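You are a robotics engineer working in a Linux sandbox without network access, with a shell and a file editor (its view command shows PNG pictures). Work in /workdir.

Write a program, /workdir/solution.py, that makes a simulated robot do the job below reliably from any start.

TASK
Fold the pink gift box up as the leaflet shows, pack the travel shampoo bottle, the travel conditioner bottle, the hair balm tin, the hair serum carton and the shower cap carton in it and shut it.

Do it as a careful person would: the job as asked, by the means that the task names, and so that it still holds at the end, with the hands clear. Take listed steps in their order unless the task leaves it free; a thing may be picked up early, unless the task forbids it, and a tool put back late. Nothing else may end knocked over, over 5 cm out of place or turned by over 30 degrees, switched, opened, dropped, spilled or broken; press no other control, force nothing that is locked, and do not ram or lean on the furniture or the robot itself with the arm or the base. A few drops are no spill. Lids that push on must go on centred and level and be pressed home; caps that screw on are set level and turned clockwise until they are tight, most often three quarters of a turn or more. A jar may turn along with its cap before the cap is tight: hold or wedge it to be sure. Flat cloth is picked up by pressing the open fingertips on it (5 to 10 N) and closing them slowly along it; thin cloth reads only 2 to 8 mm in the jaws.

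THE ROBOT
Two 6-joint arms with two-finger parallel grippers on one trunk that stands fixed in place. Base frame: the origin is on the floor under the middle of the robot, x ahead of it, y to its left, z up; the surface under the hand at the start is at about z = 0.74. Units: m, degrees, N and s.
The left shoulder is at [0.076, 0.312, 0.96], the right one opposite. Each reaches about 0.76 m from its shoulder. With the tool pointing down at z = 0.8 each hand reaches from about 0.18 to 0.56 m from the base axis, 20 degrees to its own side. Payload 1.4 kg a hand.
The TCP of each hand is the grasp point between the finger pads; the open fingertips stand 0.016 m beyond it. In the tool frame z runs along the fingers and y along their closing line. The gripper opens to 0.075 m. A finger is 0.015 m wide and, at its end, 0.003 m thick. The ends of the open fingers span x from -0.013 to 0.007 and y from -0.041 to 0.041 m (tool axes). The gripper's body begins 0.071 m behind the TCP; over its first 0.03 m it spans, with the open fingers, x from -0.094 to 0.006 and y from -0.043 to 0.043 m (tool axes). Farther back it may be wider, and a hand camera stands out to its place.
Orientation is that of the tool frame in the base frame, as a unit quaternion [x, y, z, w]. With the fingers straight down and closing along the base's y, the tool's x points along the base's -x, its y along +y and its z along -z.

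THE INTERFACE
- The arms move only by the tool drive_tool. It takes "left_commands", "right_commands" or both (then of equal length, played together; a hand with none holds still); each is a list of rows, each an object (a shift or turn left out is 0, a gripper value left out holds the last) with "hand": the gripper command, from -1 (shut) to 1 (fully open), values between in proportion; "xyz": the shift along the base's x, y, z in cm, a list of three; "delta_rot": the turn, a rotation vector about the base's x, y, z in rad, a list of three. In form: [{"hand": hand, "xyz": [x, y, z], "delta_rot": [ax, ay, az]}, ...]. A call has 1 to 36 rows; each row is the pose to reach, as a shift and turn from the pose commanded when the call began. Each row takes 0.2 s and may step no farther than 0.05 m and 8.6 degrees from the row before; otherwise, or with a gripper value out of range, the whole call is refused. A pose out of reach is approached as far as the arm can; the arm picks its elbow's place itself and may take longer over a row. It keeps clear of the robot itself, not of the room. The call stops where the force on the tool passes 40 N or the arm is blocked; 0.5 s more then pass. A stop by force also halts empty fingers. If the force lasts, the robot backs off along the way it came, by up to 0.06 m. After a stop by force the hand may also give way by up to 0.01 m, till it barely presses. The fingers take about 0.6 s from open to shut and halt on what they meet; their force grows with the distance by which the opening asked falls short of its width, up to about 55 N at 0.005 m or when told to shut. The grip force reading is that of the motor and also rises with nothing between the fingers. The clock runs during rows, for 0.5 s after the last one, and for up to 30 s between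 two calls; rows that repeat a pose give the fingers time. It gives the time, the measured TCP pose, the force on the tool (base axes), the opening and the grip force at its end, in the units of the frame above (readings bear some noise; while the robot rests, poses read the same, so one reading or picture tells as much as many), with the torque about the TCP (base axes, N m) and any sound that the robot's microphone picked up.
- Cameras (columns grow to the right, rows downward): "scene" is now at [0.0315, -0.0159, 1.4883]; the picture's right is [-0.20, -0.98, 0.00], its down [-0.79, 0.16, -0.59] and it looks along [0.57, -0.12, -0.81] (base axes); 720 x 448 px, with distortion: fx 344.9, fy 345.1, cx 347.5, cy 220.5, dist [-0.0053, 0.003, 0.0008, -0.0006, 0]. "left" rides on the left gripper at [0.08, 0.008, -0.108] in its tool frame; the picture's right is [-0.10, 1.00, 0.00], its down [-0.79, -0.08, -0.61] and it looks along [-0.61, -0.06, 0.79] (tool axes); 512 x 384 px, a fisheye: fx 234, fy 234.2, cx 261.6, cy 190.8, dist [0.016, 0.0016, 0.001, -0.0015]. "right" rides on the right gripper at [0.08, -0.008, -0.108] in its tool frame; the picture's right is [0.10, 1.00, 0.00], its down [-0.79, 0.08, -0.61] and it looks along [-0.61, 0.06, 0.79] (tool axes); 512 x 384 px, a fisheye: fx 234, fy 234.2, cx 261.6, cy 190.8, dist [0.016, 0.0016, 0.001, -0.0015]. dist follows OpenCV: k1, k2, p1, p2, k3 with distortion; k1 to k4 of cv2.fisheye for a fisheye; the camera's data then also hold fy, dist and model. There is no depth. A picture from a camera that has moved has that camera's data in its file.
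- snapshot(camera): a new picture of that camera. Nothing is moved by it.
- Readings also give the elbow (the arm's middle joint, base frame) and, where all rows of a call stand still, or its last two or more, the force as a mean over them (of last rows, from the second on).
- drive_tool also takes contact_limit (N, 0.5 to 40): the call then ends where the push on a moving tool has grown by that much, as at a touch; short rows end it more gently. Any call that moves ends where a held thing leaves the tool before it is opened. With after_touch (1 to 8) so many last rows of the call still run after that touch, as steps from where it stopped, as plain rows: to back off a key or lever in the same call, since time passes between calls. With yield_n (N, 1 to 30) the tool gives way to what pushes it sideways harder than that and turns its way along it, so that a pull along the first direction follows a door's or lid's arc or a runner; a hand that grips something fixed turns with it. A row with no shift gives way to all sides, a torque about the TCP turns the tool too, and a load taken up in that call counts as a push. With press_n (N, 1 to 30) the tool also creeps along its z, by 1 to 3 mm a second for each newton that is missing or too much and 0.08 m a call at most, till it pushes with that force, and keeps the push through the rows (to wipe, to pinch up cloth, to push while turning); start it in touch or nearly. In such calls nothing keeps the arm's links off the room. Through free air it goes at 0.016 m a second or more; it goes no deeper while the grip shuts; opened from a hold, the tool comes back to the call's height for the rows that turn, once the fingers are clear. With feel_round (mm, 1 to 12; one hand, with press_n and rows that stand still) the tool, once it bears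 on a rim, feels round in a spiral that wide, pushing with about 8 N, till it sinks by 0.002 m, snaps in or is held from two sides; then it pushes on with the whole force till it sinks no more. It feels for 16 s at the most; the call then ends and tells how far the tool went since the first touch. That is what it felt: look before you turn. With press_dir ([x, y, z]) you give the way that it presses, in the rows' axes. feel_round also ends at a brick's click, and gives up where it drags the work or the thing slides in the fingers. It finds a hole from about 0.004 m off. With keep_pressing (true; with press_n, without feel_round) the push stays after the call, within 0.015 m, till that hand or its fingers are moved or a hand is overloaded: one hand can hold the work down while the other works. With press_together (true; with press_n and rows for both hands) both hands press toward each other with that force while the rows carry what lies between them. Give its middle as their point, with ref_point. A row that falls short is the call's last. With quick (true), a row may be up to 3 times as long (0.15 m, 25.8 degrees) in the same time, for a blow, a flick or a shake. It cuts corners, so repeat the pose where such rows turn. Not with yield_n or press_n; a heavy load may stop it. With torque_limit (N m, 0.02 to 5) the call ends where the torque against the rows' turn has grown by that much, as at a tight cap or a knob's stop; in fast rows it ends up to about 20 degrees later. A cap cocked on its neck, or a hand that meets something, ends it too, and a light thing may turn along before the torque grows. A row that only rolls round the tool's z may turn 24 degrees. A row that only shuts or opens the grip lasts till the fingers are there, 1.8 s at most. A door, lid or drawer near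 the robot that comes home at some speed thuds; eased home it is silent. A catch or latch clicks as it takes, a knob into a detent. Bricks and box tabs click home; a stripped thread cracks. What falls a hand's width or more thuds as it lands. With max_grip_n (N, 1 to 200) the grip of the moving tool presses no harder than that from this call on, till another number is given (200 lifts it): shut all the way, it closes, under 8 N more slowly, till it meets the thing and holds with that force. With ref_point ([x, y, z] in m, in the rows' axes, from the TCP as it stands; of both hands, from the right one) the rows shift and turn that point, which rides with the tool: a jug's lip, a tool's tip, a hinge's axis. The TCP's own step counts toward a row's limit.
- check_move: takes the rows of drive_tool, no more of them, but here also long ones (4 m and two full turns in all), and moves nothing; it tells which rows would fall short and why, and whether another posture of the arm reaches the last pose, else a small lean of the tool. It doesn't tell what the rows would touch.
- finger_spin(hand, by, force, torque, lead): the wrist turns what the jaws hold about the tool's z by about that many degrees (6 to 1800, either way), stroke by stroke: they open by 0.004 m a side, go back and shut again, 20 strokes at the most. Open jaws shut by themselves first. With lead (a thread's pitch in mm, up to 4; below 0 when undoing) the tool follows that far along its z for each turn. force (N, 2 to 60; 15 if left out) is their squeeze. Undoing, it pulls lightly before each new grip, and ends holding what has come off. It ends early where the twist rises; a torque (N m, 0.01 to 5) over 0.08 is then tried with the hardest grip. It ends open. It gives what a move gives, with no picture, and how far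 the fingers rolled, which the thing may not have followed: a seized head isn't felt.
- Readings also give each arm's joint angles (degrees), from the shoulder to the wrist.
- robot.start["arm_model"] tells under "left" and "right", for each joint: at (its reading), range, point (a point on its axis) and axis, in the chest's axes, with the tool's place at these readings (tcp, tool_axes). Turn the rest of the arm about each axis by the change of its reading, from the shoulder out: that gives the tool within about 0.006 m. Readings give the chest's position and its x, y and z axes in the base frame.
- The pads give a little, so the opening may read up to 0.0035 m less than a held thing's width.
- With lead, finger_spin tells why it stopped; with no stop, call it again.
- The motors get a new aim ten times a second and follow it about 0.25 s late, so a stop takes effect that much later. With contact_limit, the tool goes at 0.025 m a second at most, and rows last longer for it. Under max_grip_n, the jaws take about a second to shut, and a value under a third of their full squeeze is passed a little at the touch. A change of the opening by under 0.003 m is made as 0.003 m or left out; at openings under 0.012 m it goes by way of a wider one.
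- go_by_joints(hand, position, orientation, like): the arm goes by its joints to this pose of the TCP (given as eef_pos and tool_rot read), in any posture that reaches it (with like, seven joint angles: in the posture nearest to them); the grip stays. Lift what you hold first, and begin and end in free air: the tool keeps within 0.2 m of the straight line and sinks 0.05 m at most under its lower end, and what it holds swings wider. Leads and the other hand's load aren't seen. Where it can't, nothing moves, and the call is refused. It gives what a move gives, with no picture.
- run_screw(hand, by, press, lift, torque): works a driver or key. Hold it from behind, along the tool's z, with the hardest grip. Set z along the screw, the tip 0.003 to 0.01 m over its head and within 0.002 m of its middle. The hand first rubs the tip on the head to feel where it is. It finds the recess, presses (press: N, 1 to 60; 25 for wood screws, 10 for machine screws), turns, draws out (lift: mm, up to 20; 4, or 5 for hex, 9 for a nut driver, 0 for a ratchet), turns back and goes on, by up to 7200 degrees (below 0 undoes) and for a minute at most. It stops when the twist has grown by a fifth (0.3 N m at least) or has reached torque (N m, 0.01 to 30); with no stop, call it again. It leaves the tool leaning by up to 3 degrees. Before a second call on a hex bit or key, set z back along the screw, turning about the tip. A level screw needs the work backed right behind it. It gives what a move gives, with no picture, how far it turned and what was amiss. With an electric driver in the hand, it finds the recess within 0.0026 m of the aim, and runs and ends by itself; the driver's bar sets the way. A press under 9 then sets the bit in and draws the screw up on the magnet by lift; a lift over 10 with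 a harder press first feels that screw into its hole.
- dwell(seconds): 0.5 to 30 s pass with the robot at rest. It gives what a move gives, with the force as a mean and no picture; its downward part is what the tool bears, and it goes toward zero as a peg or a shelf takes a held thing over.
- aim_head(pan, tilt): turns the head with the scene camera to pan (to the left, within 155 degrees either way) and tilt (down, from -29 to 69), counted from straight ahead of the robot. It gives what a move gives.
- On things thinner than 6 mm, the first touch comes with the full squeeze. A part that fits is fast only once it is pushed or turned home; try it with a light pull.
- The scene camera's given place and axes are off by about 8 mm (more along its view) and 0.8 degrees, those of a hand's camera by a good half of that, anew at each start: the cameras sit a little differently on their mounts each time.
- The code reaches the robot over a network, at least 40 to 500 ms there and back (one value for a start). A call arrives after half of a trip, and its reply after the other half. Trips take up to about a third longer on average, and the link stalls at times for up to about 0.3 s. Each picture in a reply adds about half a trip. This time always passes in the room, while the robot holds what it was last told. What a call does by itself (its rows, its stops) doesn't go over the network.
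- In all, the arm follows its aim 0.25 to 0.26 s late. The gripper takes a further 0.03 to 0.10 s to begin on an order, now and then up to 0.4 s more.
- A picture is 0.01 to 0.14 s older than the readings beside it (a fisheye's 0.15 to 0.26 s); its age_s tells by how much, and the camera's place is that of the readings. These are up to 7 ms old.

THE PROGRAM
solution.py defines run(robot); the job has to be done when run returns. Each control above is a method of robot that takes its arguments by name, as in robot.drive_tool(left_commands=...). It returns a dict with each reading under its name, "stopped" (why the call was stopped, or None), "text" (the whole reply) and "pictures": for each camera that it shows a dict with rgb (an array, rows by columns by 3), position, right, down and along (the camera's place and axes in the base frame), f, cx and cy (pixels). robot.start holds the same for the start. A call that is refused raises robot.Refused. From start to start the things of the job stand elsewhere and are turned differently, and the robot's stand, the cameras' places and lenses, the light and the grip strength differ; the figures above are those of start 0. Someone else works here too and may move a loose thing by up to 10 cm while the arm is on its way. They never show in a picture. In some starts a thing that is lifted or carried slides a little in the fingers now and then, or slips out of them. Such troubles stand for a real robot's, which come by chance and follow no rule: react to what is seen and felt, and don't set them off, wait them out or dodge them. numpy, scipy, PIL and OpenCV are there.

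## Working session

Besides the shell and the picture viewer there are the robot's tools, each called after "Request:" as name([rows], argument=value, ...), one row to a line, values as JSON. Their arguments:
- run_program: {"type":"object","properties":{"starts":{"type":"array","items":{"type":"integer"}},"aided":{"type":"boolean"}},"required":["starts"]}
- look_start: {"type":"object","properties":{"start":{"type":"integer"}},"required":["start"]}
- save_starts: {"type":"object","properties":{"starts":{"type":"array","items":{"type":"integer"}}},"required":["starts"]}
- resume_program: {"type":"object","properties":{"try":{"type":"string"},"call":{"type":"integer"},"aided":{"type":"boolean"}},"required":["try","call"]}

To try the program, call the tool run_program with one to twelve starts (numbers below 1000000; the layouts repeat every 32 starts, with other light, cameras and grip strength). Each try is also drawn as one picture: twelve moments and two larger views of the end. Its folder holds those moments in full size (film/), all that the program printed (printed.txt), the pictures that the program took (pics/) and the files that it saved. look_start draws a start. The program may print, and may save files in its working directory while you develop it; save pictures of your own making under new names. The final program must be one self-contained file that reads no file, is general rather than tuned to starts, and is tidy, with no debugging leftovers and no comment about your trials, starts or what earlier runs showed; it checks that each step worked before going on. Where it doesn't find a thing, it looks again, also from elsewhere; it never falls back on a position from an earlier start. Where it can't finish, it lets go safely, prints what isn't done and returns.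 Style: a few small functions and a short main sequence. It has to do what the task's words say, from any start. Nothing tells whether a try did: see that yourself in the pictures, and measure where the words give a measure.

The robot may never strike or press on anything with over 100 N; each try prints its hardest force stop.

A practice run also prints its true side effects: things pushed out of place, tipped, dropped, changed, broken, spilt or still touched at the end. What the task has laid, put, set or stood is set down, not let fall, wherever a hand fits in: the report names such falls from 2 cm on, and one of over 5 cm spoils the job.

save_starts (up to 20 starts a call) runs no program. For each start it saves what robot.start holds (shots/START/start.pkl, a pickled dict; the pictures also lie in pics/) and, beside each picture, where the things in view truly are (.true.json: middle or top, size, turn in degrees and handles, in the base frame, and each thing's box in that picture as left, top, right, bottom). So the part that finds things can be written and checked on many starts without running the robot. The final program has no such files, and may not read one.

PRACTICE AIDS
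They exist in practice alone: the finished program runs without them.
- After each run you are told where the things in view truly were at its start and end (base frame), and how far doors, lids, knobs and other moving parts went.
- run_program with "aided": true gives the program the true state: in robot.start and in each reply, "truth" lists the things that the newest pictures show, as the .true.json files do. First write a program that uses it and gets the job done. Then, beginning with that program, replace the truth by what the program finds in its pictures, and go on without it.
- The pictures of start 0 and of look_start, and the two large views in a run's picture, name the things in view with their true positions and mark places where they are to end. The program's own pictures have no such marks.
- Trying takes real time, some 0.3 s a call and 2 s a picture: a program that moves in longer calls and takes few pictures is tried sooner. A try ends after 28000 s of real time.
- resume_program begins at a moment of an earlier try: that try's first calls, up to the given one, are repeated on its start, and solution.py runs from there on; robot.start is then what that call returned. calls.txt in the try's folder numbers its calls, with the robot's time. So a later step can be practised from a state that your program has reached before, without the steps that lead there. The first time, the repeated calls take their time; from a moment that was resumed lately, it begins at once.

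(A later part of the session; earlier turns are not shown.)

```bash
cd /workdir && ls && wc -l src/*
```

```text
__pycache__
b_front.py
b_lid.py
b_shut.py
b_sides.py
body.py
body_exp.py
bound.pkl
boxm.py
cal0.py
caldata.py
calib.py
calib2.py
cam.py
chk.pkl
dry
drymod.py
fing.py
fing2.py
kin.py
log.txt
mk
mot.py
opt.py
parts.py
pics
reach.py
runs
search.py
sheet.py
shots
show
solution.py
src
start0
tab.py
tmp
  225 src/a_model.py
  217 src/b_see.py
  300 src/c_rig.py
  160 src/d_items.py
   26 src/f_main.py
  928 total
```

```bash
cd /workdir && cat src/a_model.py src/b_see.py
```

```text
"""Fold the pink gift box, pack the five toiletries in it and shut it.

Lengths are in m, angles in degrees, forces in N. The box's frame has its origin on the table under the
middle of the box's floor, +y toward the front wall and +x toward the side that is far from the robot.
"""
import itertools
import re
from collections import namedtuple

import cv2
import numpy as np
from scipy.ndimage import gaussian_filter1d, map_coordinates
from scipy.optimize import least_squares
from scipy.spatial.transform import Rotation

TABLE = .74


class Stuck(Exception):
    """A step could not be done."""


# ---------------------------------------------------------------- geometry

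def V(*values):
    return np.array(values, float)


X, Y, Z = np.eye(3)
NONE = np.zeros(3)
norm = np.linalg.norm


def sin(a):
    return np.sin(np.radians(a))


def cos(a):
    return np.cos(np.radians(a))


def heading(d):
    return np.degrees(np.arctan2(d[1], d[0]))


def wrap(a, period=360):
    return (a + period / 2) % period - period / 2


def turn(rotvec):
    return cv2.Rodrigues(np.radians(rotvec))[0]


def Rx(a):
    return turn(X * a)


def Ry(a):
    return turn(Y * a)


def Rz(a):
    return turn(Z * a)


def rotvec(R):
    return Rotation.from_matrix(R).as_rotvec(degrees=True)


def down(azimuth, lean_x=0, lean_y=0):
    """Tool axes: fingers down, the camera's side toward the azimuth, the top leaning toward +x and +y."""
    return Rx(-lean_y) @ Ry(lean_x) @ Rz(azimuth) @ Rx(180)


# ---------------------------------------------------------------- the arms

SIDE = {'left': 1, 'right': -1}
OTHER = {'left': 'right', 'right': 'left'}
LIMITS = V((-148, 173), (-88, 118), (14, 175), (-88, 88), (2, 178), (-118, 118))
STIFFNESS = V(80, 80, 80, 10, 10, 10)           # of the joints, N m / rad
TIP = V(0, 0, .016)                             # the fingertips' middle, from the TCP
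REACH = V(.044, 0, .1822)                       # the same point, from the last joint
OPEN = .075


def foot(side):
    return V(.06, .3 * side, .96)


def forward(side, q):
    """Fingertip, tool axes, and a point and the axis of each joint of an ideal arm."""
    H = Rz(-side * q[0])
    shoulder = foot(side) + .02 * H[:, 0]
    elbow = shoulder + .264 * H @ Ry(q[1])[:, 2]
    wrist = elbow + .2523 * H @ Ry(q[1] + q[2] - 13.76)[:, 2]
    C = H @ Ry(q[1] + q[2] + q[3])
    hand = wrist + .074 * C[:, 2]
    R = C @ Rx(-side * (q[4] - 90)) @ Rz(-side * q[5])
    axes = V(-side * Z, H[:, 1], H[:, 1], H[:, 1], -side * C[:, 0], -side * R[:, 2])
    return hand + R @ REACH, R, V(foot(side), shoulder, elbow, wrist, hand, hand), axes


def inverse(side, tip, R):
    """Joint angles of an ideal arm; out of reach, the elbow is straight."""
    d = tip - R @ REACH - foot(side)
    M = Rz(-heading(d)) @ R
    pitch = heading((M[2, 2], M[0, 2])) % 360
    out, up = norm(d[:2]) - .02 - .074 * sin(pitch), d[2] - .074 * cos(pitch)
    bend = np.degrees(np.arccos(np.clip((out ** 2 + up ** 2 - .13335) / .13321, -1, 1)))
    lift = heading((up, out)) - heading((.264 + .2523 * cos(bend), .2523 * sin(bend)))
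    return V(-side * heading(d), lift, bend + 13.76, pitch - lift - bend - 13.76,
             90 + side * np.degrees(np.arcsin(np.clip(M[1, 2], -1, 1))), -side * heading((M[1, 1], M[1, 0])))


def slack(side, q, errors):
    """How far the joints stand from their readings: fixed offsets, and sag under the arm's weight."""
    _, R, points, axes = forward(side, q)
    masses = V(points[2], points[3], points[4] + .08 * R[:, 2])
    weights = V((17, 21, 10), (0, 21, 10), (0, 0, 10), (0, 0, 7))
    load = [np.cross(w @ (masses - p), -Z) @ a for w, p, a in zip(weights, points[1:5], axes[1:5])]
    return errors[:6] + np.r_[0, errors[12:16] * (load - V(9, 4.7, 0, 0)), 0]


def true_pose(side, q, errors):
    """Fingertip and tool axes at these readings, given the joints' slack and the arm's skewed mounting."""
    tip, R = forward(side, q + slack(side, q, errors))[:2]
    Q = turn(errors[6:9])
    return foot(side) + Q @ (tip - foot(side)) + errors[9:12] / 1000, Q @ R


def joints_for(side, tip, R, errors, wrench=np.zeros(6)):
    """The joint angles to ask for so that the soft arm rests at this pose while it exerts the wrench."""
    Q = turn(errors[6:9]).T
    q = inverse(side, foot(side) + Q @ (tip - foot(side) - errors[9:12] / 1000), Q @ R)
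    points, axes = forward(side, q)[2:]
    torque = ((np.cross(tip - points, wrench[:3]) + wrench[3:]) * axes).sum(1)
    return q - slack(side, q - errors[:6], errors) + np.degrees(torque / STIFFNESS)


# ---------------------------------------------------------------- the things

HALF = .0014                                    # half the card's thickness
SIDE_X, SIDE_HIGH, EAR_Y = .0915, .0495, .0833  # creases of the blank
FRONT_Y, BACK_Y, WING_X = .0867, -.0866, .0873
WALL, LID, FLAP = .049, .1629, .0395            # lengths of panels
NAME = {-1: 'near', 1: 'far'}


def rectangle(x0, x1, y0, y1):
    return [(x0, y0), (x1, y0), (x1, y1), (x0, y1)]


def rim(corners, step=.006):
    """Points round a polygon."""
    corners = V(*corners)
    return np.concatenate([np.linspace(a, b, int(norm(b - a) / step) + 1, endpoint=False)
                           for a, b in zip(corners, np.roll(corners, -1, 0))])


def blank():
    """Each panel of the flat blank: its parent, a point of its crease, the way it extends, and its rim."""
    panels = {
        'floor': (None, NONE, Y, rectangle(-SIDE_X, SIDE_X, BACK_Y, FRONT_Y)),
        'front': ('floor', FRONT_Y * Y, Y, rectangle(-SIDE_X, SIDE_X, FRONT_Y, .1357)),
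        'top': ('front', .1357 * Y, Y, rectangle(-.088, .088, .1357, .1425)),
        'inner': ('top', .1425 * Y, Y, [(-.087, .1425), (.087, .1425), (.087, .189), (.07, .191), (.035, .191),
                                        (.03, .189), (-.03, .189), (-.035, .191), (-.07, .191), (-.087, .189)]),
        'back': ('floor', BACK_Y * Y, -Y, rectangle(-SIDE_X, SIDE_X, -.1356, BACK_Y)),
        'lid': ('back', -.1356 * Y, -Y, rectangle(-WING_X, WING_X, -.2985, -.1356)),
        'flap': ('lid', -.2985 * Y, -Y, [(.081, -.2985), (.07, -.338), (-.07, -.338), (-.081, -.2985)])}
    for s, n in NAME.items():
        for name, parent, at, way, corners in (
                ('side', 'floor', s * SIDE_X * X, s * X, rectangle(SIDE_X, .141, -EAR_Y, EAR_Y)),
                ('front ear', n + ' side', EAR_Y * Y, Y,
                 [(.0945, EAR_Y), (.139, EAR_Y), (.139, .125), (.13, .142), (.0945, .142)]),
                ('back ear', n + ' side', -EAR_Y * Y, -Y,
                 [(.0945, -EAR_Y), (.139, -EAR_Y), (.139, -.121), (.128, -.138), (.0945, -.138)]),
                ('wing', 'lid', s * WING_X * X, s * X,
                 [(WING_X, -.141), (.105, -.15), (.119, -.166), (.128, -.186), (.128, -.274), (WING_X, -.287)])):
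            panels[f'{n} {name}'] = parent, at, way, [(s * x, y) for x, y in corners]
    return {name: (*p[:3], rim([(x, y, 0) for x, y in p[3]])) for name, p in panels.items()}


PANELS = blank()


def box_shape(pose, folds):
    """The box as slabs, each a rim and half its thickness; pose is x, y and yaw on the table."""
    frames = {None: (Rz(pose[2]), V(*pose[:2], TABLE + HALF))}
    for name, (parent, at, way, _) in PANELS.items():
        R, p = frames[parent]
        Q = turn(V(way[1], -way[0], 0) * folds.get(name, 0))
        frames[name] = R @ Q, p + R @ (at - Q @ at)
    return [(PANELS[n][3] @ frames[n][0].T + frames[n][1], HALF * frames[n][0][:, 2]) for n in PANELS]


def centred(length, width):
    return rectangle(-length / 2, length / 2, -width / 2, width / 2)


Item = namedtuple('Item', 'colour paint length width body labels place')
BOTTLE = (.09, .036, rectangle(-.045, .028, -.018, .018),
          [rectangle(-.036, .02, -.012, .012), rectangle(.03, .045, -.012, .012)])
TOP = TABLE + .02                               # of the items
ITEMS = {   # paint: colour in percent of the table's; place: where it goes in the box, lying along x
    'travel shampoo bottle': Item('purple', (70, 55, 105), *BOTTLE, (.028, -.044)),
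    'travel conditioner bottle': Item('orange', (115, 88, 58), *BOTTLE, (.028, .001)),
    'hair serum carton': Item('green', (45, 70, 55), .078, .026, centred(.078, .026), [centred(.068, .019)],
                              (.035, .043)),
    'shower cap carton': Item('blue', (60, 80, 115), .06, .042, centred(.06, .042), [centred(.05, .036)],
                              (-.044, .036)),
    'hair balm tin': Item('white', (98, 104, 116), .051, .051,
                          [(.0255 * cos(a), .0255 * sin(a)) for a in range(0, 360, 10)], [centred(.038, .032)],
                          (-.049, -.034))}


def finger_shape():
    """The open fingers as their camera sees them, in tool axes from the fingertips."""
    high = np.arange(0, .041, .002)
    thick = np.interp(high, (0, .01, .02, .03, .04), (.0031, .005, .0066, .0091, .0137))
    outer = np.c_[.006 + 0 * high, OPEN / 2 + thick, -high]
    inner = np.c_[-.0063 - .867 * high, OPEN / 2 + .0377 * high, -high]
    return [(np.r_[outer[::-1], [(.006, OPEN / 2 + .001, .0003)], inner] * (1, s, 1), NONE) for s in (1, -1)]


# ---------------------------------------------------------------- seeing

HUES = {'pink': (-35, 33), 'purple': (42, 85), 'blue': (115, 160), 'green': (195, 250), 'orange': (275, 322)}


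class View:
    """A picture with its camera's pose, sorted into kinds of pixels by their colour beside the table's."""

    def __init__(self, picture, pose=None):
        self.lens = picture
        self.place, self.axes = pose or camera_pose(picture)
        rgb = cv2.GaussianBlur(picture['rgb'].astype(np.float32), (0, 0), .6) + 4
        rgb /= self.table_colour(rgb)
        self.light = rgb.mean(2)
        red, blue = np.log(rgb[..., 0] / rgb[..., 1]), np.log(rgb[..., 2] / rgb[..., 1])
        hue, strength = heading((red + .06, blue - .14)), np.hypot(red + .06, blue - .14)
        self.kind = {name: ((hue - a) % 360 < b - a) & (strength > (.16 if name == 'pink' else .28))
                     & (self.light > .15) for name, (a, b) in HUES.items()}
        plain = np.hypot(red, blue) < .085
        self.kind.update(table=plain & (self.light > .42), dark=self.light < .52, bright=self.light > .52,
                         white=(strength < .085) & ~plain & (self.light > .85))
        self.rgb = rgb
        self.pinkness = rgb[..., 0] + rgb[..., 2] - 2 * rgb[..., 1]

    def table_colour(self, rgb):
        seen = self.from_above(rgb, grid((.24, .6), (-.45, .3), .006), TABLE).reshape(-1, 3) + 1e-6
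        red, blue = np.log(seen[:, 0] / seen[:, 1]), np.log(seen[:, 2] / seen[:, 1])
        beige = (seen.mean(1) > 80) & (red - blue > .13) & (abs(red - .05) < .15) & (blue < -.05)
        return np.median(seen[beige], 0) if beige.sum() > 30 else V(185, 172, 150)

    def pixels(self, points):
        x, y, z = ((points - self.place) @ self.axes).T
        k = self.lens['dist']
        if self.lens['model'] == 'fisheye':
            r = np.hypot(x, y) + 1e-12
            t = np.arctan2(r, z)
            u = np.stack([x, y]) * np.minimum(t, 1.6) * np.polyval([*k[::-1], 1], np.minimum(t, 1.2) ** 2) / r
        else:
            x, y = np.stack([x, y]) / np.maximum(z, .05)
            r2 = x * x + y * y
            u = np.stack([x, y]) * (1 + k[0] * r2 + k[1] * r2 ** 2 + 2 * k[2] * y + 2 * k[3] * x)
            u += np.stack([k[3] * r2, k[2] * r2])
        return u.T * (self.lens['f'], self.lens['fy']) + (self.lens['cx'], self.lens['cy'])

    def from_above(self, image, places, height):
        """The image as it falls on a level grid of places."""
        points = np.dstack([places, np.full(places.shape[:2], height)])
        u = self.pixels(points.reshape(-1, 3)).reshape(places.shape).astype(np.float32)
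        return cv2.remap(image.astype(np.float32), u, None, cv2.INTER_LINEAR)

    def cover(self, shape):
        """The pixels that the shape covers."""
        mask = np.zeros(self.light.shape, np.uint8)
        for points, half in shape:
            for level in (-1, 0, 1):
                cv2.fillPoly(mask, [np.int32(self.pixels(points + level * half) * 16)], 1, shift=4)
        return mask

    def match(self, shape):
        """Pink less table among the pixels that the shape covers."""
        inside = self.cover(shape) > 0
        return int(self.kind['pink'][inside].sum()) - int(self.kind['table'][inside].sum())


def camera_pose(picture):
    return V(*picture['position']), V(picture['right'], picture['down'], picture['along']).T


def grid(xs, ys, step):
    return np.dstack(np.meshgrid(np.arange(*xs, step), np.arange(*ys, step), indexing='ij'))


def sample(image, u, order=0):
    return map_coordinates(image, [u[..., 1], u[..., 0]], order=order)


def outline(view, shape):
    """For each rim point: its face on the shape's outline, its pixel, the way out, and if it is exposed."""
    parts = []
    for points, half in shape:
        u = view.pixels(points)
        along = np.roll(u, -1, 0) - np.roll(u, 1, 0)
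        out = np.c_[along[:, 1], -along[:, 0]] / (norm(along, axis=1)[:, None] + 1e-9)
        out *= np.sign((out * norm(along, axis=1)[:, None] * u).sum())
        face = np.sign(((view.pixels(points + half) - u) * out).sum(1))
        parts.append((face, view.pixels(points + face[:, None] * half), out))
    faces, u, out = zip(*parts)
    u, out = np.concatenate(u), np.concatenate(out)
    return faces, u, out, sample(view.cover(shape), u + 2.5 * out) == 0


def find_edges(u, out, reach, signal, inside, outside):
    """How far out from each pixel the signal drops between the two kinds of pixels; nan where it doesn't."""
    steps = np.arange(-reach - 3, reach + 3.01, .25)
    lines = u[:, None] + steps[:, None] * out[:, None]
    drop = -gaussian_filter1d(sample(signal, lines, 1), 3.5, 1, order=1)[:, 12:-12] * 4
    best = (drop * sample(inside, lines[:, :-24]) * sample(outside, lines[:, 24:])).argmax(1)
    around = np.take_along_axis(drop, np.clip(best[:, None] + (-1, 0, 1), 0, drop.shape[1] - 1), 1)
    peak = (around[:, 1] > np.maximum(around[:, 0], around[:, 2])) & (around[:, 1] > .025)
    return np.where(peak, steps[12:-12][best], np.nan)


Fit = namedtuple('Fit', 'values information count')


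def fit_outline(view, cues, shape_of, guess, spread, reaches):
    """The values, near the guess, at which the outline of shape_of(values) lies on the picture's edges."""
    spread, values = V(*spread), V(*guess)
    for reach in reaches:
        faces, u, out, exposed = outline(view, shape_of(values))
        gap = np.full(len(u), np.nan)
        gap[exposed] = find_edges(u[exposed], out[exposed], reach, *cues)
        found = np.isfinite(gap)
        moved = [np.concatenate([p + f[:, None] * h for f, (p, h) in zip(faces, shape_of(values + d))])
                 for d in np.diag(spread / 100)]
        J = 100 * V(*[((view.pixels(points) - u) * out).sum(1)[found] for points in moved]).T
        step, gap = 0 * values, gap[found]
        for scale in np.geomspace(reach, max(reach / 6, .6), 5):
            weighted = J.T / (1 + ((gap - J @ step) / scale) ** 2) ** 2 / max(1, scale) ** 2
            step = np.linalg.solve(weighted @ J + np.eye(len(step)), weighted @ gap - (values - guess) / spread)
        values = values + step * spread
    return Fit(values, weighted @ J / np.outer(spread, spread), (abs(gap - J @ step) < 1).sum())


def box_cues(view):
    return view.pinkness, view.kind['pink'], view.kind['table']


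def refit_camera(view, cues, shape, spread, reaches):
    """Correct the view's pose by a shape whose place is known. The fit's values are a shift and a turn."""
    place = view.place

    def seen(v):
        return [((points - place - v[:3]) @ turn(v[3:]) + place, half) for points, half in shape]

    fit = fit_outline(view, cues, seen, np.zeros(6), np.repeat(spread, 3), reaches)
    view.place, view.axes = place + fit.values[:3], turn(fit.values[3:]) @ view.axes
    return fit


def paint(layers, places):
    """A template on a grid of places from (outline, colour) layers, on a ground of the first colour."""
    step = places[1, 0, 0] - places[0, 0, 0]
    image = np.zeros((*places.shape[:2], len(layers[0][1])), np.uint8) + np.uint8(layers[0][1])
    for corners, colour in layers[1:]:
        corners = (V(*corners)[:, :2] - places[0, 0])[:, ::-1] / step
        cv2.fillPoly(image, [np.int32(corners * 16)], colour, shift=4)
    return np.float32(image)


def best_match(view, image, height, centre, reach, step, template_of, yaws, method):
    """Score, x, y and yaw of the level template that suits the image best, within reach of the centre."""
    found = []
    for yaw in yaws:
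        Q = Rz(yaw)[:2, :2]
        template, own = template_of(Q)
        places = grid(*[(own[0, 0, i] - reach, own[-1, -1, i] + reach) for i in (0, 1)], step)
        score = cv2.matchTemplate(view.from_above(image, places @ Q.T + centre, height), template, method)
        at = np.unravel_index(score.argmax(), score.shape)
        found.append((score[at], *(centre + Q @ (places[at] - own[0, 0])), yaw))
    return max(found)


def find_blank(view):
    """The flat blank's pose, or None."""
    own = grid((-.15, .15), (-.35, .2), .008)
    template = paint([(None, (0,))] + [(panel[3], (1,)) for panel in PANELS.values()], own)
    score, *pose = best_match(view, view.kind['pink'] * 1. - view.kind['table'], TABLE, V(.45, -.15), .3, .008,
                              lambda Q: (template, own), range(-180, 180, 4), cv2.TM_CCORR)
    fit = fit_outline(view, box_cues(view), lambda v: box_shape(v, {}), pose, (.02, .02, 5), (10, 5, 3, 3))
    return fit.values if score > 450 and fit.count > 30 else None


def likely_spots(view, item, places, top):
    """Up to three places with much of an item's colour."""
    def blurred(kind, size):
        return cv2.GaussianBlur(view.from_above(view.kind[kind], places, top), (0, 0), size / .003)

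    score = blurred(item.colour, .013) - .015
    if item.colour == 'white':
        score += blurred('table', .035) + blurred('pink', .035) - blurred('white', .035) - .6
        score -= 8 * sum(blurred(colour, .012) for colour in HUES if colour != 'pink')
    peaks = (score > 0) & (score == cv2.dilate(score, np.ones((25, 25))))
    return places[peaks][np.argsort(-score[peaks])[:3]]


def match_item(view, item, spot, top):
    """Score, x, y and yaw of an item near this spot, its top at this height."""
    own = grid(*[(-size / 2 - .009, size / 2 + .01) for size in (item.length, item.width)], .0015)
    sides = (view.place[:2] - spot) / (view.place[2] - top + .02) * (.008 if item.colour == 'white' else .02)
    contrast = V((2, -2, 0), (0, -2, 2), (1 / 3, 1 / 3, 1 / 3)).T

    def template(Q):
        layers = [(V(*item.body) + k * sides @ Q, tuple(.7 * V(*item.paint))) for k in (1, .5)]
        layers += [(item.body, item.paint)] + [(corners, (120, 127, 143)) for corners in item.labels]
        return np.float32(cv2.GaussianBlur(paint([(None, (82, 82, 82))] + layers, own), (0, 0), 1) @ contrast), own

    image, best = np.float32(view.rgb @ contrast), (0, *spot, 0)
    for reach, turns in ((.04, np.arange(0, 360, 12)), (.008, np.arange(-10, 11, 2))):
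        best = best_match(view, image, top, V(*best[1:3]), reach, .0015, template, best[3] + turns,
                          cv2.TM_CCOEFF_NORMED)
    return best


def find_items(view, centre=(.5, .1), reach=.42, top=TOP):
    """The x, y and yaw of each item that is seen within reach of the centre."""
    places = centre + grid((-reach, reach), (-reach, reach), .003)
    matches = [(match_item(view, item, spot, top), name) for name, item in ITEMS.items()
               for spot in likely_spots(view, item, places, top)]
    found = {}
    for (score, *pose), name in sorted(matches, reverse=True):
        if (score > (.76 if ITEMS[name].colour == 'white' else .62) and name not in found
                and all(norm(other[:2] - pose[:2]) > .03 for other in found.values())):
            found[name] = V(*pose)
    return found
```

```bash
cd /workdir && cat src/c_rig.py
```

```text
# ---------------------------------------------------------------- moving

Waypoint = namedtuple('Waypoint', 'tip axes grip force torque')
WORLD = V(0, 0, 0)                              # a frame on the table, like the box's: x, y and yaw
PARK = {hand: V(.26, .5 * side, .21) for hand, side in SIDE.items()}


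def at(tip=None, axes=None, grip=None, force=NONE, torque=NONE):
    """A waypoint: fingertip, tool axes, opening, and what the hand exerts there. None keeps the last."""
    return Waypoint(tip, axes, grip, V(*force), V(*torque))


def shifted(waypoint, by, **changes):
    return waypoint._replace(tip=waypoint.tip + by, **changes)


def placed(frame):
    return V(*frame[:2], TABLE), Rz(frame[2])


class Arm:
    """One arm: its calibration, the pose that it aims at, and the pose that it was told for that."""

    def __init__(self, hand):
        self.side, self.errors, self.sightings = SIDE[hand], np.zeros(22), []
        self.aim = self.told = None

    def command(self, tip, R, wrench):
        q = joints_for(self.side, tip, R, self.errors, wrench)
        return forward(self.side, np.clip(q, LIMITS[:, 0] + (1, 1, 6, 1, 1, 1), LIMITS[:, 1] - 1))[:2]

    def reaches(self, tip, R):
        q = joints_for(self.side, tip, R, self.errors)
        return np.all((q > LIMITS[:, 0] + (8, 8, 24, 6, 8, 8)) & (q < LIMITS[:, 1] - 6))

    def between(self, a, b, t):
        """The aim at the share t of the way from a to b; wide turns go the way the joints do."""
        swing = rotvec(b[1] @ a[1].T)
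        qa, qb = [joints_for(self.side, *end[:2], self.errors) for end in (a, b)]
        R = turn(t * swing) @ a[1] if abs(qb - qa).max() < 70 else true_pose(
            self.side, qa + t * (qb - qa), self.errors)[1]
        return a[0] + t * (b[0] - a[0]), R, a[2] + t * (b[2] - a[2])

    def camera(self, q, errors=None):
        """The hand camera's place and axes at these joint readings; without any, on the tool."""
        errors = self.errors if errors is None else errors
        tip, R = (NONE, np.eye(3)) if q is None else true_pose(self.side, q, errors)
        axes = Rz(self.side * 5.6) @ Ry(-37.7) @ Rz(90)
        return tip + R @ (V(.0798, .0079 * self.side, -.1238) + errors[16:19] / 1000), R @ turn(errors[19:]) @ axes


class Rig:
    """The robot, with what is known of its arms, its scene camera and the box."""

    def __init__(self, robot):
        self.robot, self.reply, self.clicks = robot, dict(robot.start), 0
        self.arms = {hand: Arm(hand) for hand in SIDE}
        self.box, self.folds, self.scene = WORLD, {}, None
        self.stay()

    def call(self, control, **arguments):
        reply = getattr(self.robot, control)(**arguments)
        self.reply.update(reply)
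        self.clicks += sum(line.count('click') for line in reply['text'].split('\n') if 'heard' in line)
        return reply

    def reading(self, hand):
        R = Rotation.from_quat(self.reply[hand + '_tool_rot']).as_matrix()
        return self.reply[hand + '_eef_pos'] + R @ TIP, R

    def stay(self):
        """Take the poses at which the hands stand for their aims."""
        for hand, arm in self.arms.items():
            arm.told = self.reading(hand)
            arm.aim = (*true_pose(arm.side, inverse(arm.side, *arm.told), arm.errors), np.zeros(6))

    def pose(self, hand, frame=None):
        """Where the fingertips are, and the tool's axes, in a frame (the box's if none is given)."""
        origin, Q = placed(self.box if frame is None else frame)
        tip, R = true_pose(SIDE[hand], inverse(SIDE[hand], *self.reading(hand)), self.arms[hand].errors)
        return Q.T @ (tip - origin), Q.T @ R

    def lag(self, hand):
        """How far the fingertips are from their aim, in the box's axes."""
        origin, Q = placed(self.box)
        return self.pose(hand)[0] - Q.T @ (self.arms[hand].aim[0] - origin)

    def opening(self, hand):
        return self.reply[hand + '_opening']

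    def move(self, frame=None, step=.04, swing=8, hold=0, max_grip_n=None, **paths):
        """Take one or both hands through their waypoints. False if they were stopped on the way."""
        origin, Q = placed(self.box if frame is None else frame)
        legs, aims = [], {hand: self.arms[hand].aim for hand in paths}
        for i in range(max(map(len, paths.values()))):
            points = {hand: path[min(i, len(path) - 1)] for hand, path in paths.items()}
            aims = {hand: (aims[hand][0] if w.tip is None else origin + Q @ w.tip,
                           aims[hand][1] if w.axes is None else Q @ w.axes,
                           np.r_[Q @ w.force, Q @ w.torque]) for hand, w in points.items()}
            legs.append((aims, {hand: w.grip for hand, w in points.items()}))
        for _ in range(4):
            rows = [(i, row, grips) for i, (aims, grips) in enumerate(legs) for row in self.rows(aims, step, swing)]
            stopped = self.play(rows + rows[-1:] * hold, {'max_grip_n': max_grip_n} if max_grip_n else {})
            if stopped is None:
                return True
            held = {hand: self.arms[hand].aim for hand in SIDE if self.arms[hand].aim[2].any()}
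            self.stay()
            if max_grip_n or 'left the tool' not in (self.reply['stopped'] or ''):
                break
            legs = [({**held, **aims}, grips) for aims, grips in legs[stopped:]]
        return False

    def rows(self, aims, step, swing):
        """The poses to tell the arms on the way to new aims, in steps that they accept."""
        arms = {hand: self.arms[hand] for hand in aims}
        count = max(max(norm(aims[h][0] - arm.aim[0]) / step, norm(rotvec(aims[h][1] @ arm.aim[1].T)) / swing,
                        norm(arm.command(*aims[h])[0] - arm.command(*arm.aim)[0]) / step / 2)
                    for h, arm in arms.items())
        count = max(1, int(np.ceil(count - 1e-6)))
        way = {h: [arm.command(*arm.between(arm.aim, aims[h], t)) for t in np.linspace(0, 1, count + 1)[1:]]
               for h, arm in arms.items()}
        for hand, arm in arms.items():
            arm.aim = aims[hand]
        return [dict(zip(way, poses)) for poses in zip(*way.values())]

    def play(self, rows, options):
        """Send the rows. Gives the number of the leg in which a call was stopped, else None."""
        sent = [(0, {hand: self.arms[hand].told for hand in rows[0][1]}, {})]
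        for leg, poses, grips in rows:
            last = sent[-1][1]
            turns = {h: rotvec(R @ last[h][1].T) for h, (_, R) in poses.items()}
            parts = 1 + int(max(max(norm(poses[h][0] - last[h][0]) / .046, norm(turns[h]) / 8.4) for h in poses))
            sent += [(leg, {h: (last[h][0] + t * (poses[h][0] - last[h][0]), turn(t * turns[h]) @ last[h][1])
                            for h in poses}, grips) for t in np.linspace(0, 1, parts + 1)[1:]]
        for batch in (sent[i:i + 36] for i in range(1, len(sent), 36)):
            commands = {hand + '_commands': [self.row(hand, *poses[hand], grips.get(hand)) for _, poses, grips in batch]
                        for hand in batch[0][1]}
            reply = self.call('drive_tool', **commands, **options)
            if reply['stopped'] or 'short' in reply['text']:
                row = re.search(r'row (\d+)', reply['stopped'] or '')
                return batch[min(int(row[1]), len(batch)) - 1 if row else -1][0]
            for hand, pose in batch[-1][1].items():
                self.arms[hand].told = pose
        return None

    def row(self, hand, tip, R, grip):
        tip0, R0 = self.arms[hand].told
        row = {'xyz': list(100 * (tip - tip0 - (R - R0) @ TIP)), 'delta_rot': list(np.radians(rotvec(R @ R0.T)))}
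        return row if grip is None else {**row, 'hand': float(np.clip(2 * grip / OPEN - 1, -1, 1))}

    def set_grip(self, hand, opening, force=None):
        """Open or shut a hand in place."""
        wrench = placed(self.box)[1].T @ self.arms[hand].aim[2].reshape(2, 3).T
        self.move(**{hand: [at(None, None, opening, *wrench.T)]}, hold=1, max_grip_n=force)

    def settle(self, hand):
        """In free air, tell a hand its pose outright, which clears any offset that a stop has left."""
        arm = self.arms[hand]
        tip, R = arm.command(*arm.aim)
        try:
            self.call('go_by_joints', hand=hand, position=list(tip - R @ TIP),
                      orientation=list(Rotation.from_matrix(R).as_quat()))
            arm.told = tip, R
        except self.robot.Refused:
            self.stay()

    def leaning(self, hand, tip, axes):
        """These tool axes, leant toward the arm's foot as little as lets it reach the tip (table frame)."""
        inward = foot(SIDE[hand]) - tip
        tilts = [turn(np.cross(Z, inward) / norm(inward[:2]) * lean) @ axes for lean in range(0, 61, 4)]
        return next((R for R in tilts if self.arms[hand].reaches(tip + TABLE * Z, R)), tilts[-1])

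    def travel(self, hand, tip, axes, grip=OPEN, clear=.1, hold=0):
        """Go to a pose in the table's frame, at least this high on the way."""
        here, R = self.pose(hand, WORLD)
        way = [at(V(*here[:2], clear), self.leaning(hand, V(*here[:2], clear), R))] * int(here[2] < clear - .02)
        if tip[2] < clear - .02:
            way.append(at(V(*tip[:2], clear), self.leaning(hand, V(*tip[:2], clear), axes), grip))
        return self.move(WORLD, hold=hold, **{hand: way + [at(tip, axes, grip)]})

    def park(self, hand):
        """Take a hand out of the way and out of the scene camera's view of the table."""
        if norm(self.pose(hand, WORLD)[0] - PARK[hand]) > .03:
            self.travel(hand, PARK[hand], down(180 + 30 * SIDE[hand]))
            self.settle(hand)

    def readings_of(self, hand, picture):
        """The joint readings at which a hand's picture was taken."""
        (place, axes), (offset, mount) = camera_pose(picture), self.arms[hand].camera(None, np.zeros(22))
        R = Rotation.from_matrix(axes @ mount.T).as_matrix()
        return inverse(SIDE[hand], place - R @ offset, R)

    def view(self, camera='scene'):
        picture = self.call('snapshot', camera=camera)['pictures'][camera]
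        if camera == 'scene':
            return View(picture, self.scene)
        return View(picture, self.arms[camera].camera(self.readings_of(camera, picture)))


# ---------------------------------------------------------------- calibrating the arms on the flat blank

LIKELY = np.r_[np.zeros(14), .8, 1, np.zeros(6)]
DOUBT = np.r_[[2.2] * 6, 1, 1, .1, [10] * 3, .2, .3, .5, 1, [4] * 3, [.5] * 3]


def weight(fit, lever, play):
    """Whitening for a camera pose: the fit's own doubt, plus play (m, degrees) at a lever's end."""
    G = np.block([[np.eye(3), np.cross(np.eye(3), lever).T * np.radians(1)], [np.zeros((3, 3)), np.eye(3)]])
    doubt = 4 * np.linalg.inv(fit.information + np.diag(np.repeat((100, .01), 3)))
    return np.linalg.inv(np.linalg.cholesky(doubt + G @ np.diag(np.repeat(play, 3) ** 2) @ G.T))


def solve_errors(arm):
    """The arm's errors that agree best with all that its camera has seen."""
    def misfit(x):
        parts = [x]
        for q, place, axes, W in arm.sightings:
            p, R = arm.camera(q, LIKELY + x * DOUBT)
            r = W @ np.r_[p - place, rotvec(R @ axes.T)]
            parts.append(r / (1 + r @ r / 30) ** .4)
        return np.concatenate(parts)

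    arm.errors = LIKELY + DOUBT * least_squares(misfit, (arm.errors - LIKELY) / DOUBT, max_nfev=8).x


def sight(rig, hand, play):
    """Learn from one picture of the blank, and at first of the fingers too. True if the blank was made out."""
    arm, view = rig.arms[hand], rig.view(hand)
    q = rig.readings_of(hand, view.lens)
    fit = refit_camera(view, box_cues(view), box_shape(rig.box, {}), (.02, 3), (40, 25, 12, 6, 3, 3))
    if fit.count > 60:
        arm.sightings.append((q, view.place, view.axes, weight(fit, view.place - rig.arms[hand].aim[0], play)))
    if len(arm.sightings) < 7:
        view.place, view.axes = arm.camera(None)
        cues = -view.light, view.kind['dark'], view.kind['bright']
        fingers = refit_camera(view, cues, finger_shape(), (.008, .25), (20, 12, 6, 3, 3))
        if fingers.count > 50:
            arm.sightings.append((None, view.place, view.axes, weight(fingers, view.place, (.0005, 1))))
    solve_errors(arm)
    arm.aim = (*true_pose(arm.side, inverse(arm.side, *arm.told), arm.errors), np.zeros(6))
    return fit.count > 60


def survey(rig):
    """Find the flat blank with both hands out of the way, and correct the scene camera's pose by it."""
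    for _ in range(3):
        for hand in SIDE:
            rig.park(hand)
        view = rig.view()
        pose = find_blank(view)
        if pose is not None:
            refit_camera(view, box_cues(view), box_shape(pose, {}), (.008, .8), (4, 3, 2))
            rig.box, rig.scene = pose, (view.place, view.axes)
            return view
    raise Stuck('the flat box is not in view')


def calibrate(rig, hand, poses, play):
    """Look at the blank from several poses; again if it was moved meanwhile or seldom made out."""
    arm = rig.arms[hand]
    for _ in range(3):
        before, box, seen = list(arm.sightings), rig.box, 0
        for tip, axes in poses(rig, hand):
            rig.travel(hand, tip, rig.leaning(hand, tip, axes), clear=.05, hold=1)
            seen += sight(rig, hand, play)
        survey(rig)
        if seen >= 3 and norm((rig.box - box) * (1, 1, .004)) < .005:
            return
        arm.sightings = before
    raise Stuck(f'the {hand} arm could not be calibrated')


def round_about(rig, hand):
    """High poses that look at the blank wherever it lies."""
    middle = rig.box[:2] + Rz(rig.box[2])[:2, :2] @ (0, -.07)
    if hand == 'left':
        spots = [(.3, .02, .16, 20), (.42, -.02, .12, -20), (.52, .04, .14, 0), (.48, .2, .16, 15), (.3, .22, .17, -10)]
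    else:
        spots = [(*(np.minimum(middle, (.48, 1)) + d[:2]), *d[2:]) for d in (
            (-.12, -.03, .16, 0), (-.06, .12, .12, 10), (.02, .05, .14, 40), (-.04, -.12, .12, -10))]
    for x, y, z, aside in spots:
        home = heading(foot(SIDE[hand])[:2] - (x, y))
        away = (x, y) - middle
        azimuth = home + np.clip(wrap(heading(away) + aside - home), -85, 85)
        yield V(max(x, .3), y, z), down(azimuth, *(away * 35))


def as_at_work(rig, hand):
    """Poses over the blank like those in which a hand will work on it."""
    origin, Q = placed(rig.box)
    for x, y, z, *posture in {
        'left': [(-.03, .06, .09, 180, -12, 0), (-.09, .07, .08, 235, 8, 18), (.05, .08, .1, 225, -27, 22),
                 (0, .16, .07, 180, 0, 22), (0, .08, .13, 140, -15, 10), (-.02, .17, .09, 100, 0, 15),
                 (-.11, .06, .07, 90, 0, 5)],
        'right': [(0, -.2, .08, 180, 0, 35), (-.02, -.3, .07, 180, 0, -35), (-.09, -.08, .08, 270, 0, -20),
                  (.08, -.12, .08, 270, 0, 0), (.08, -.02, .15, 290, -10, -25), (.03, -.08, .17, 180, -15, -35),
                  (-.08, -.11, .07, 125, 5, 0), (.06, -.05, .1, 90, 0, -20), (.1, -.05, .07, 90, 5, 0)]}[hand]:
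        yield origin - TABLE * Z + Q @ (x, y, z), Q @ down(*posture)
```

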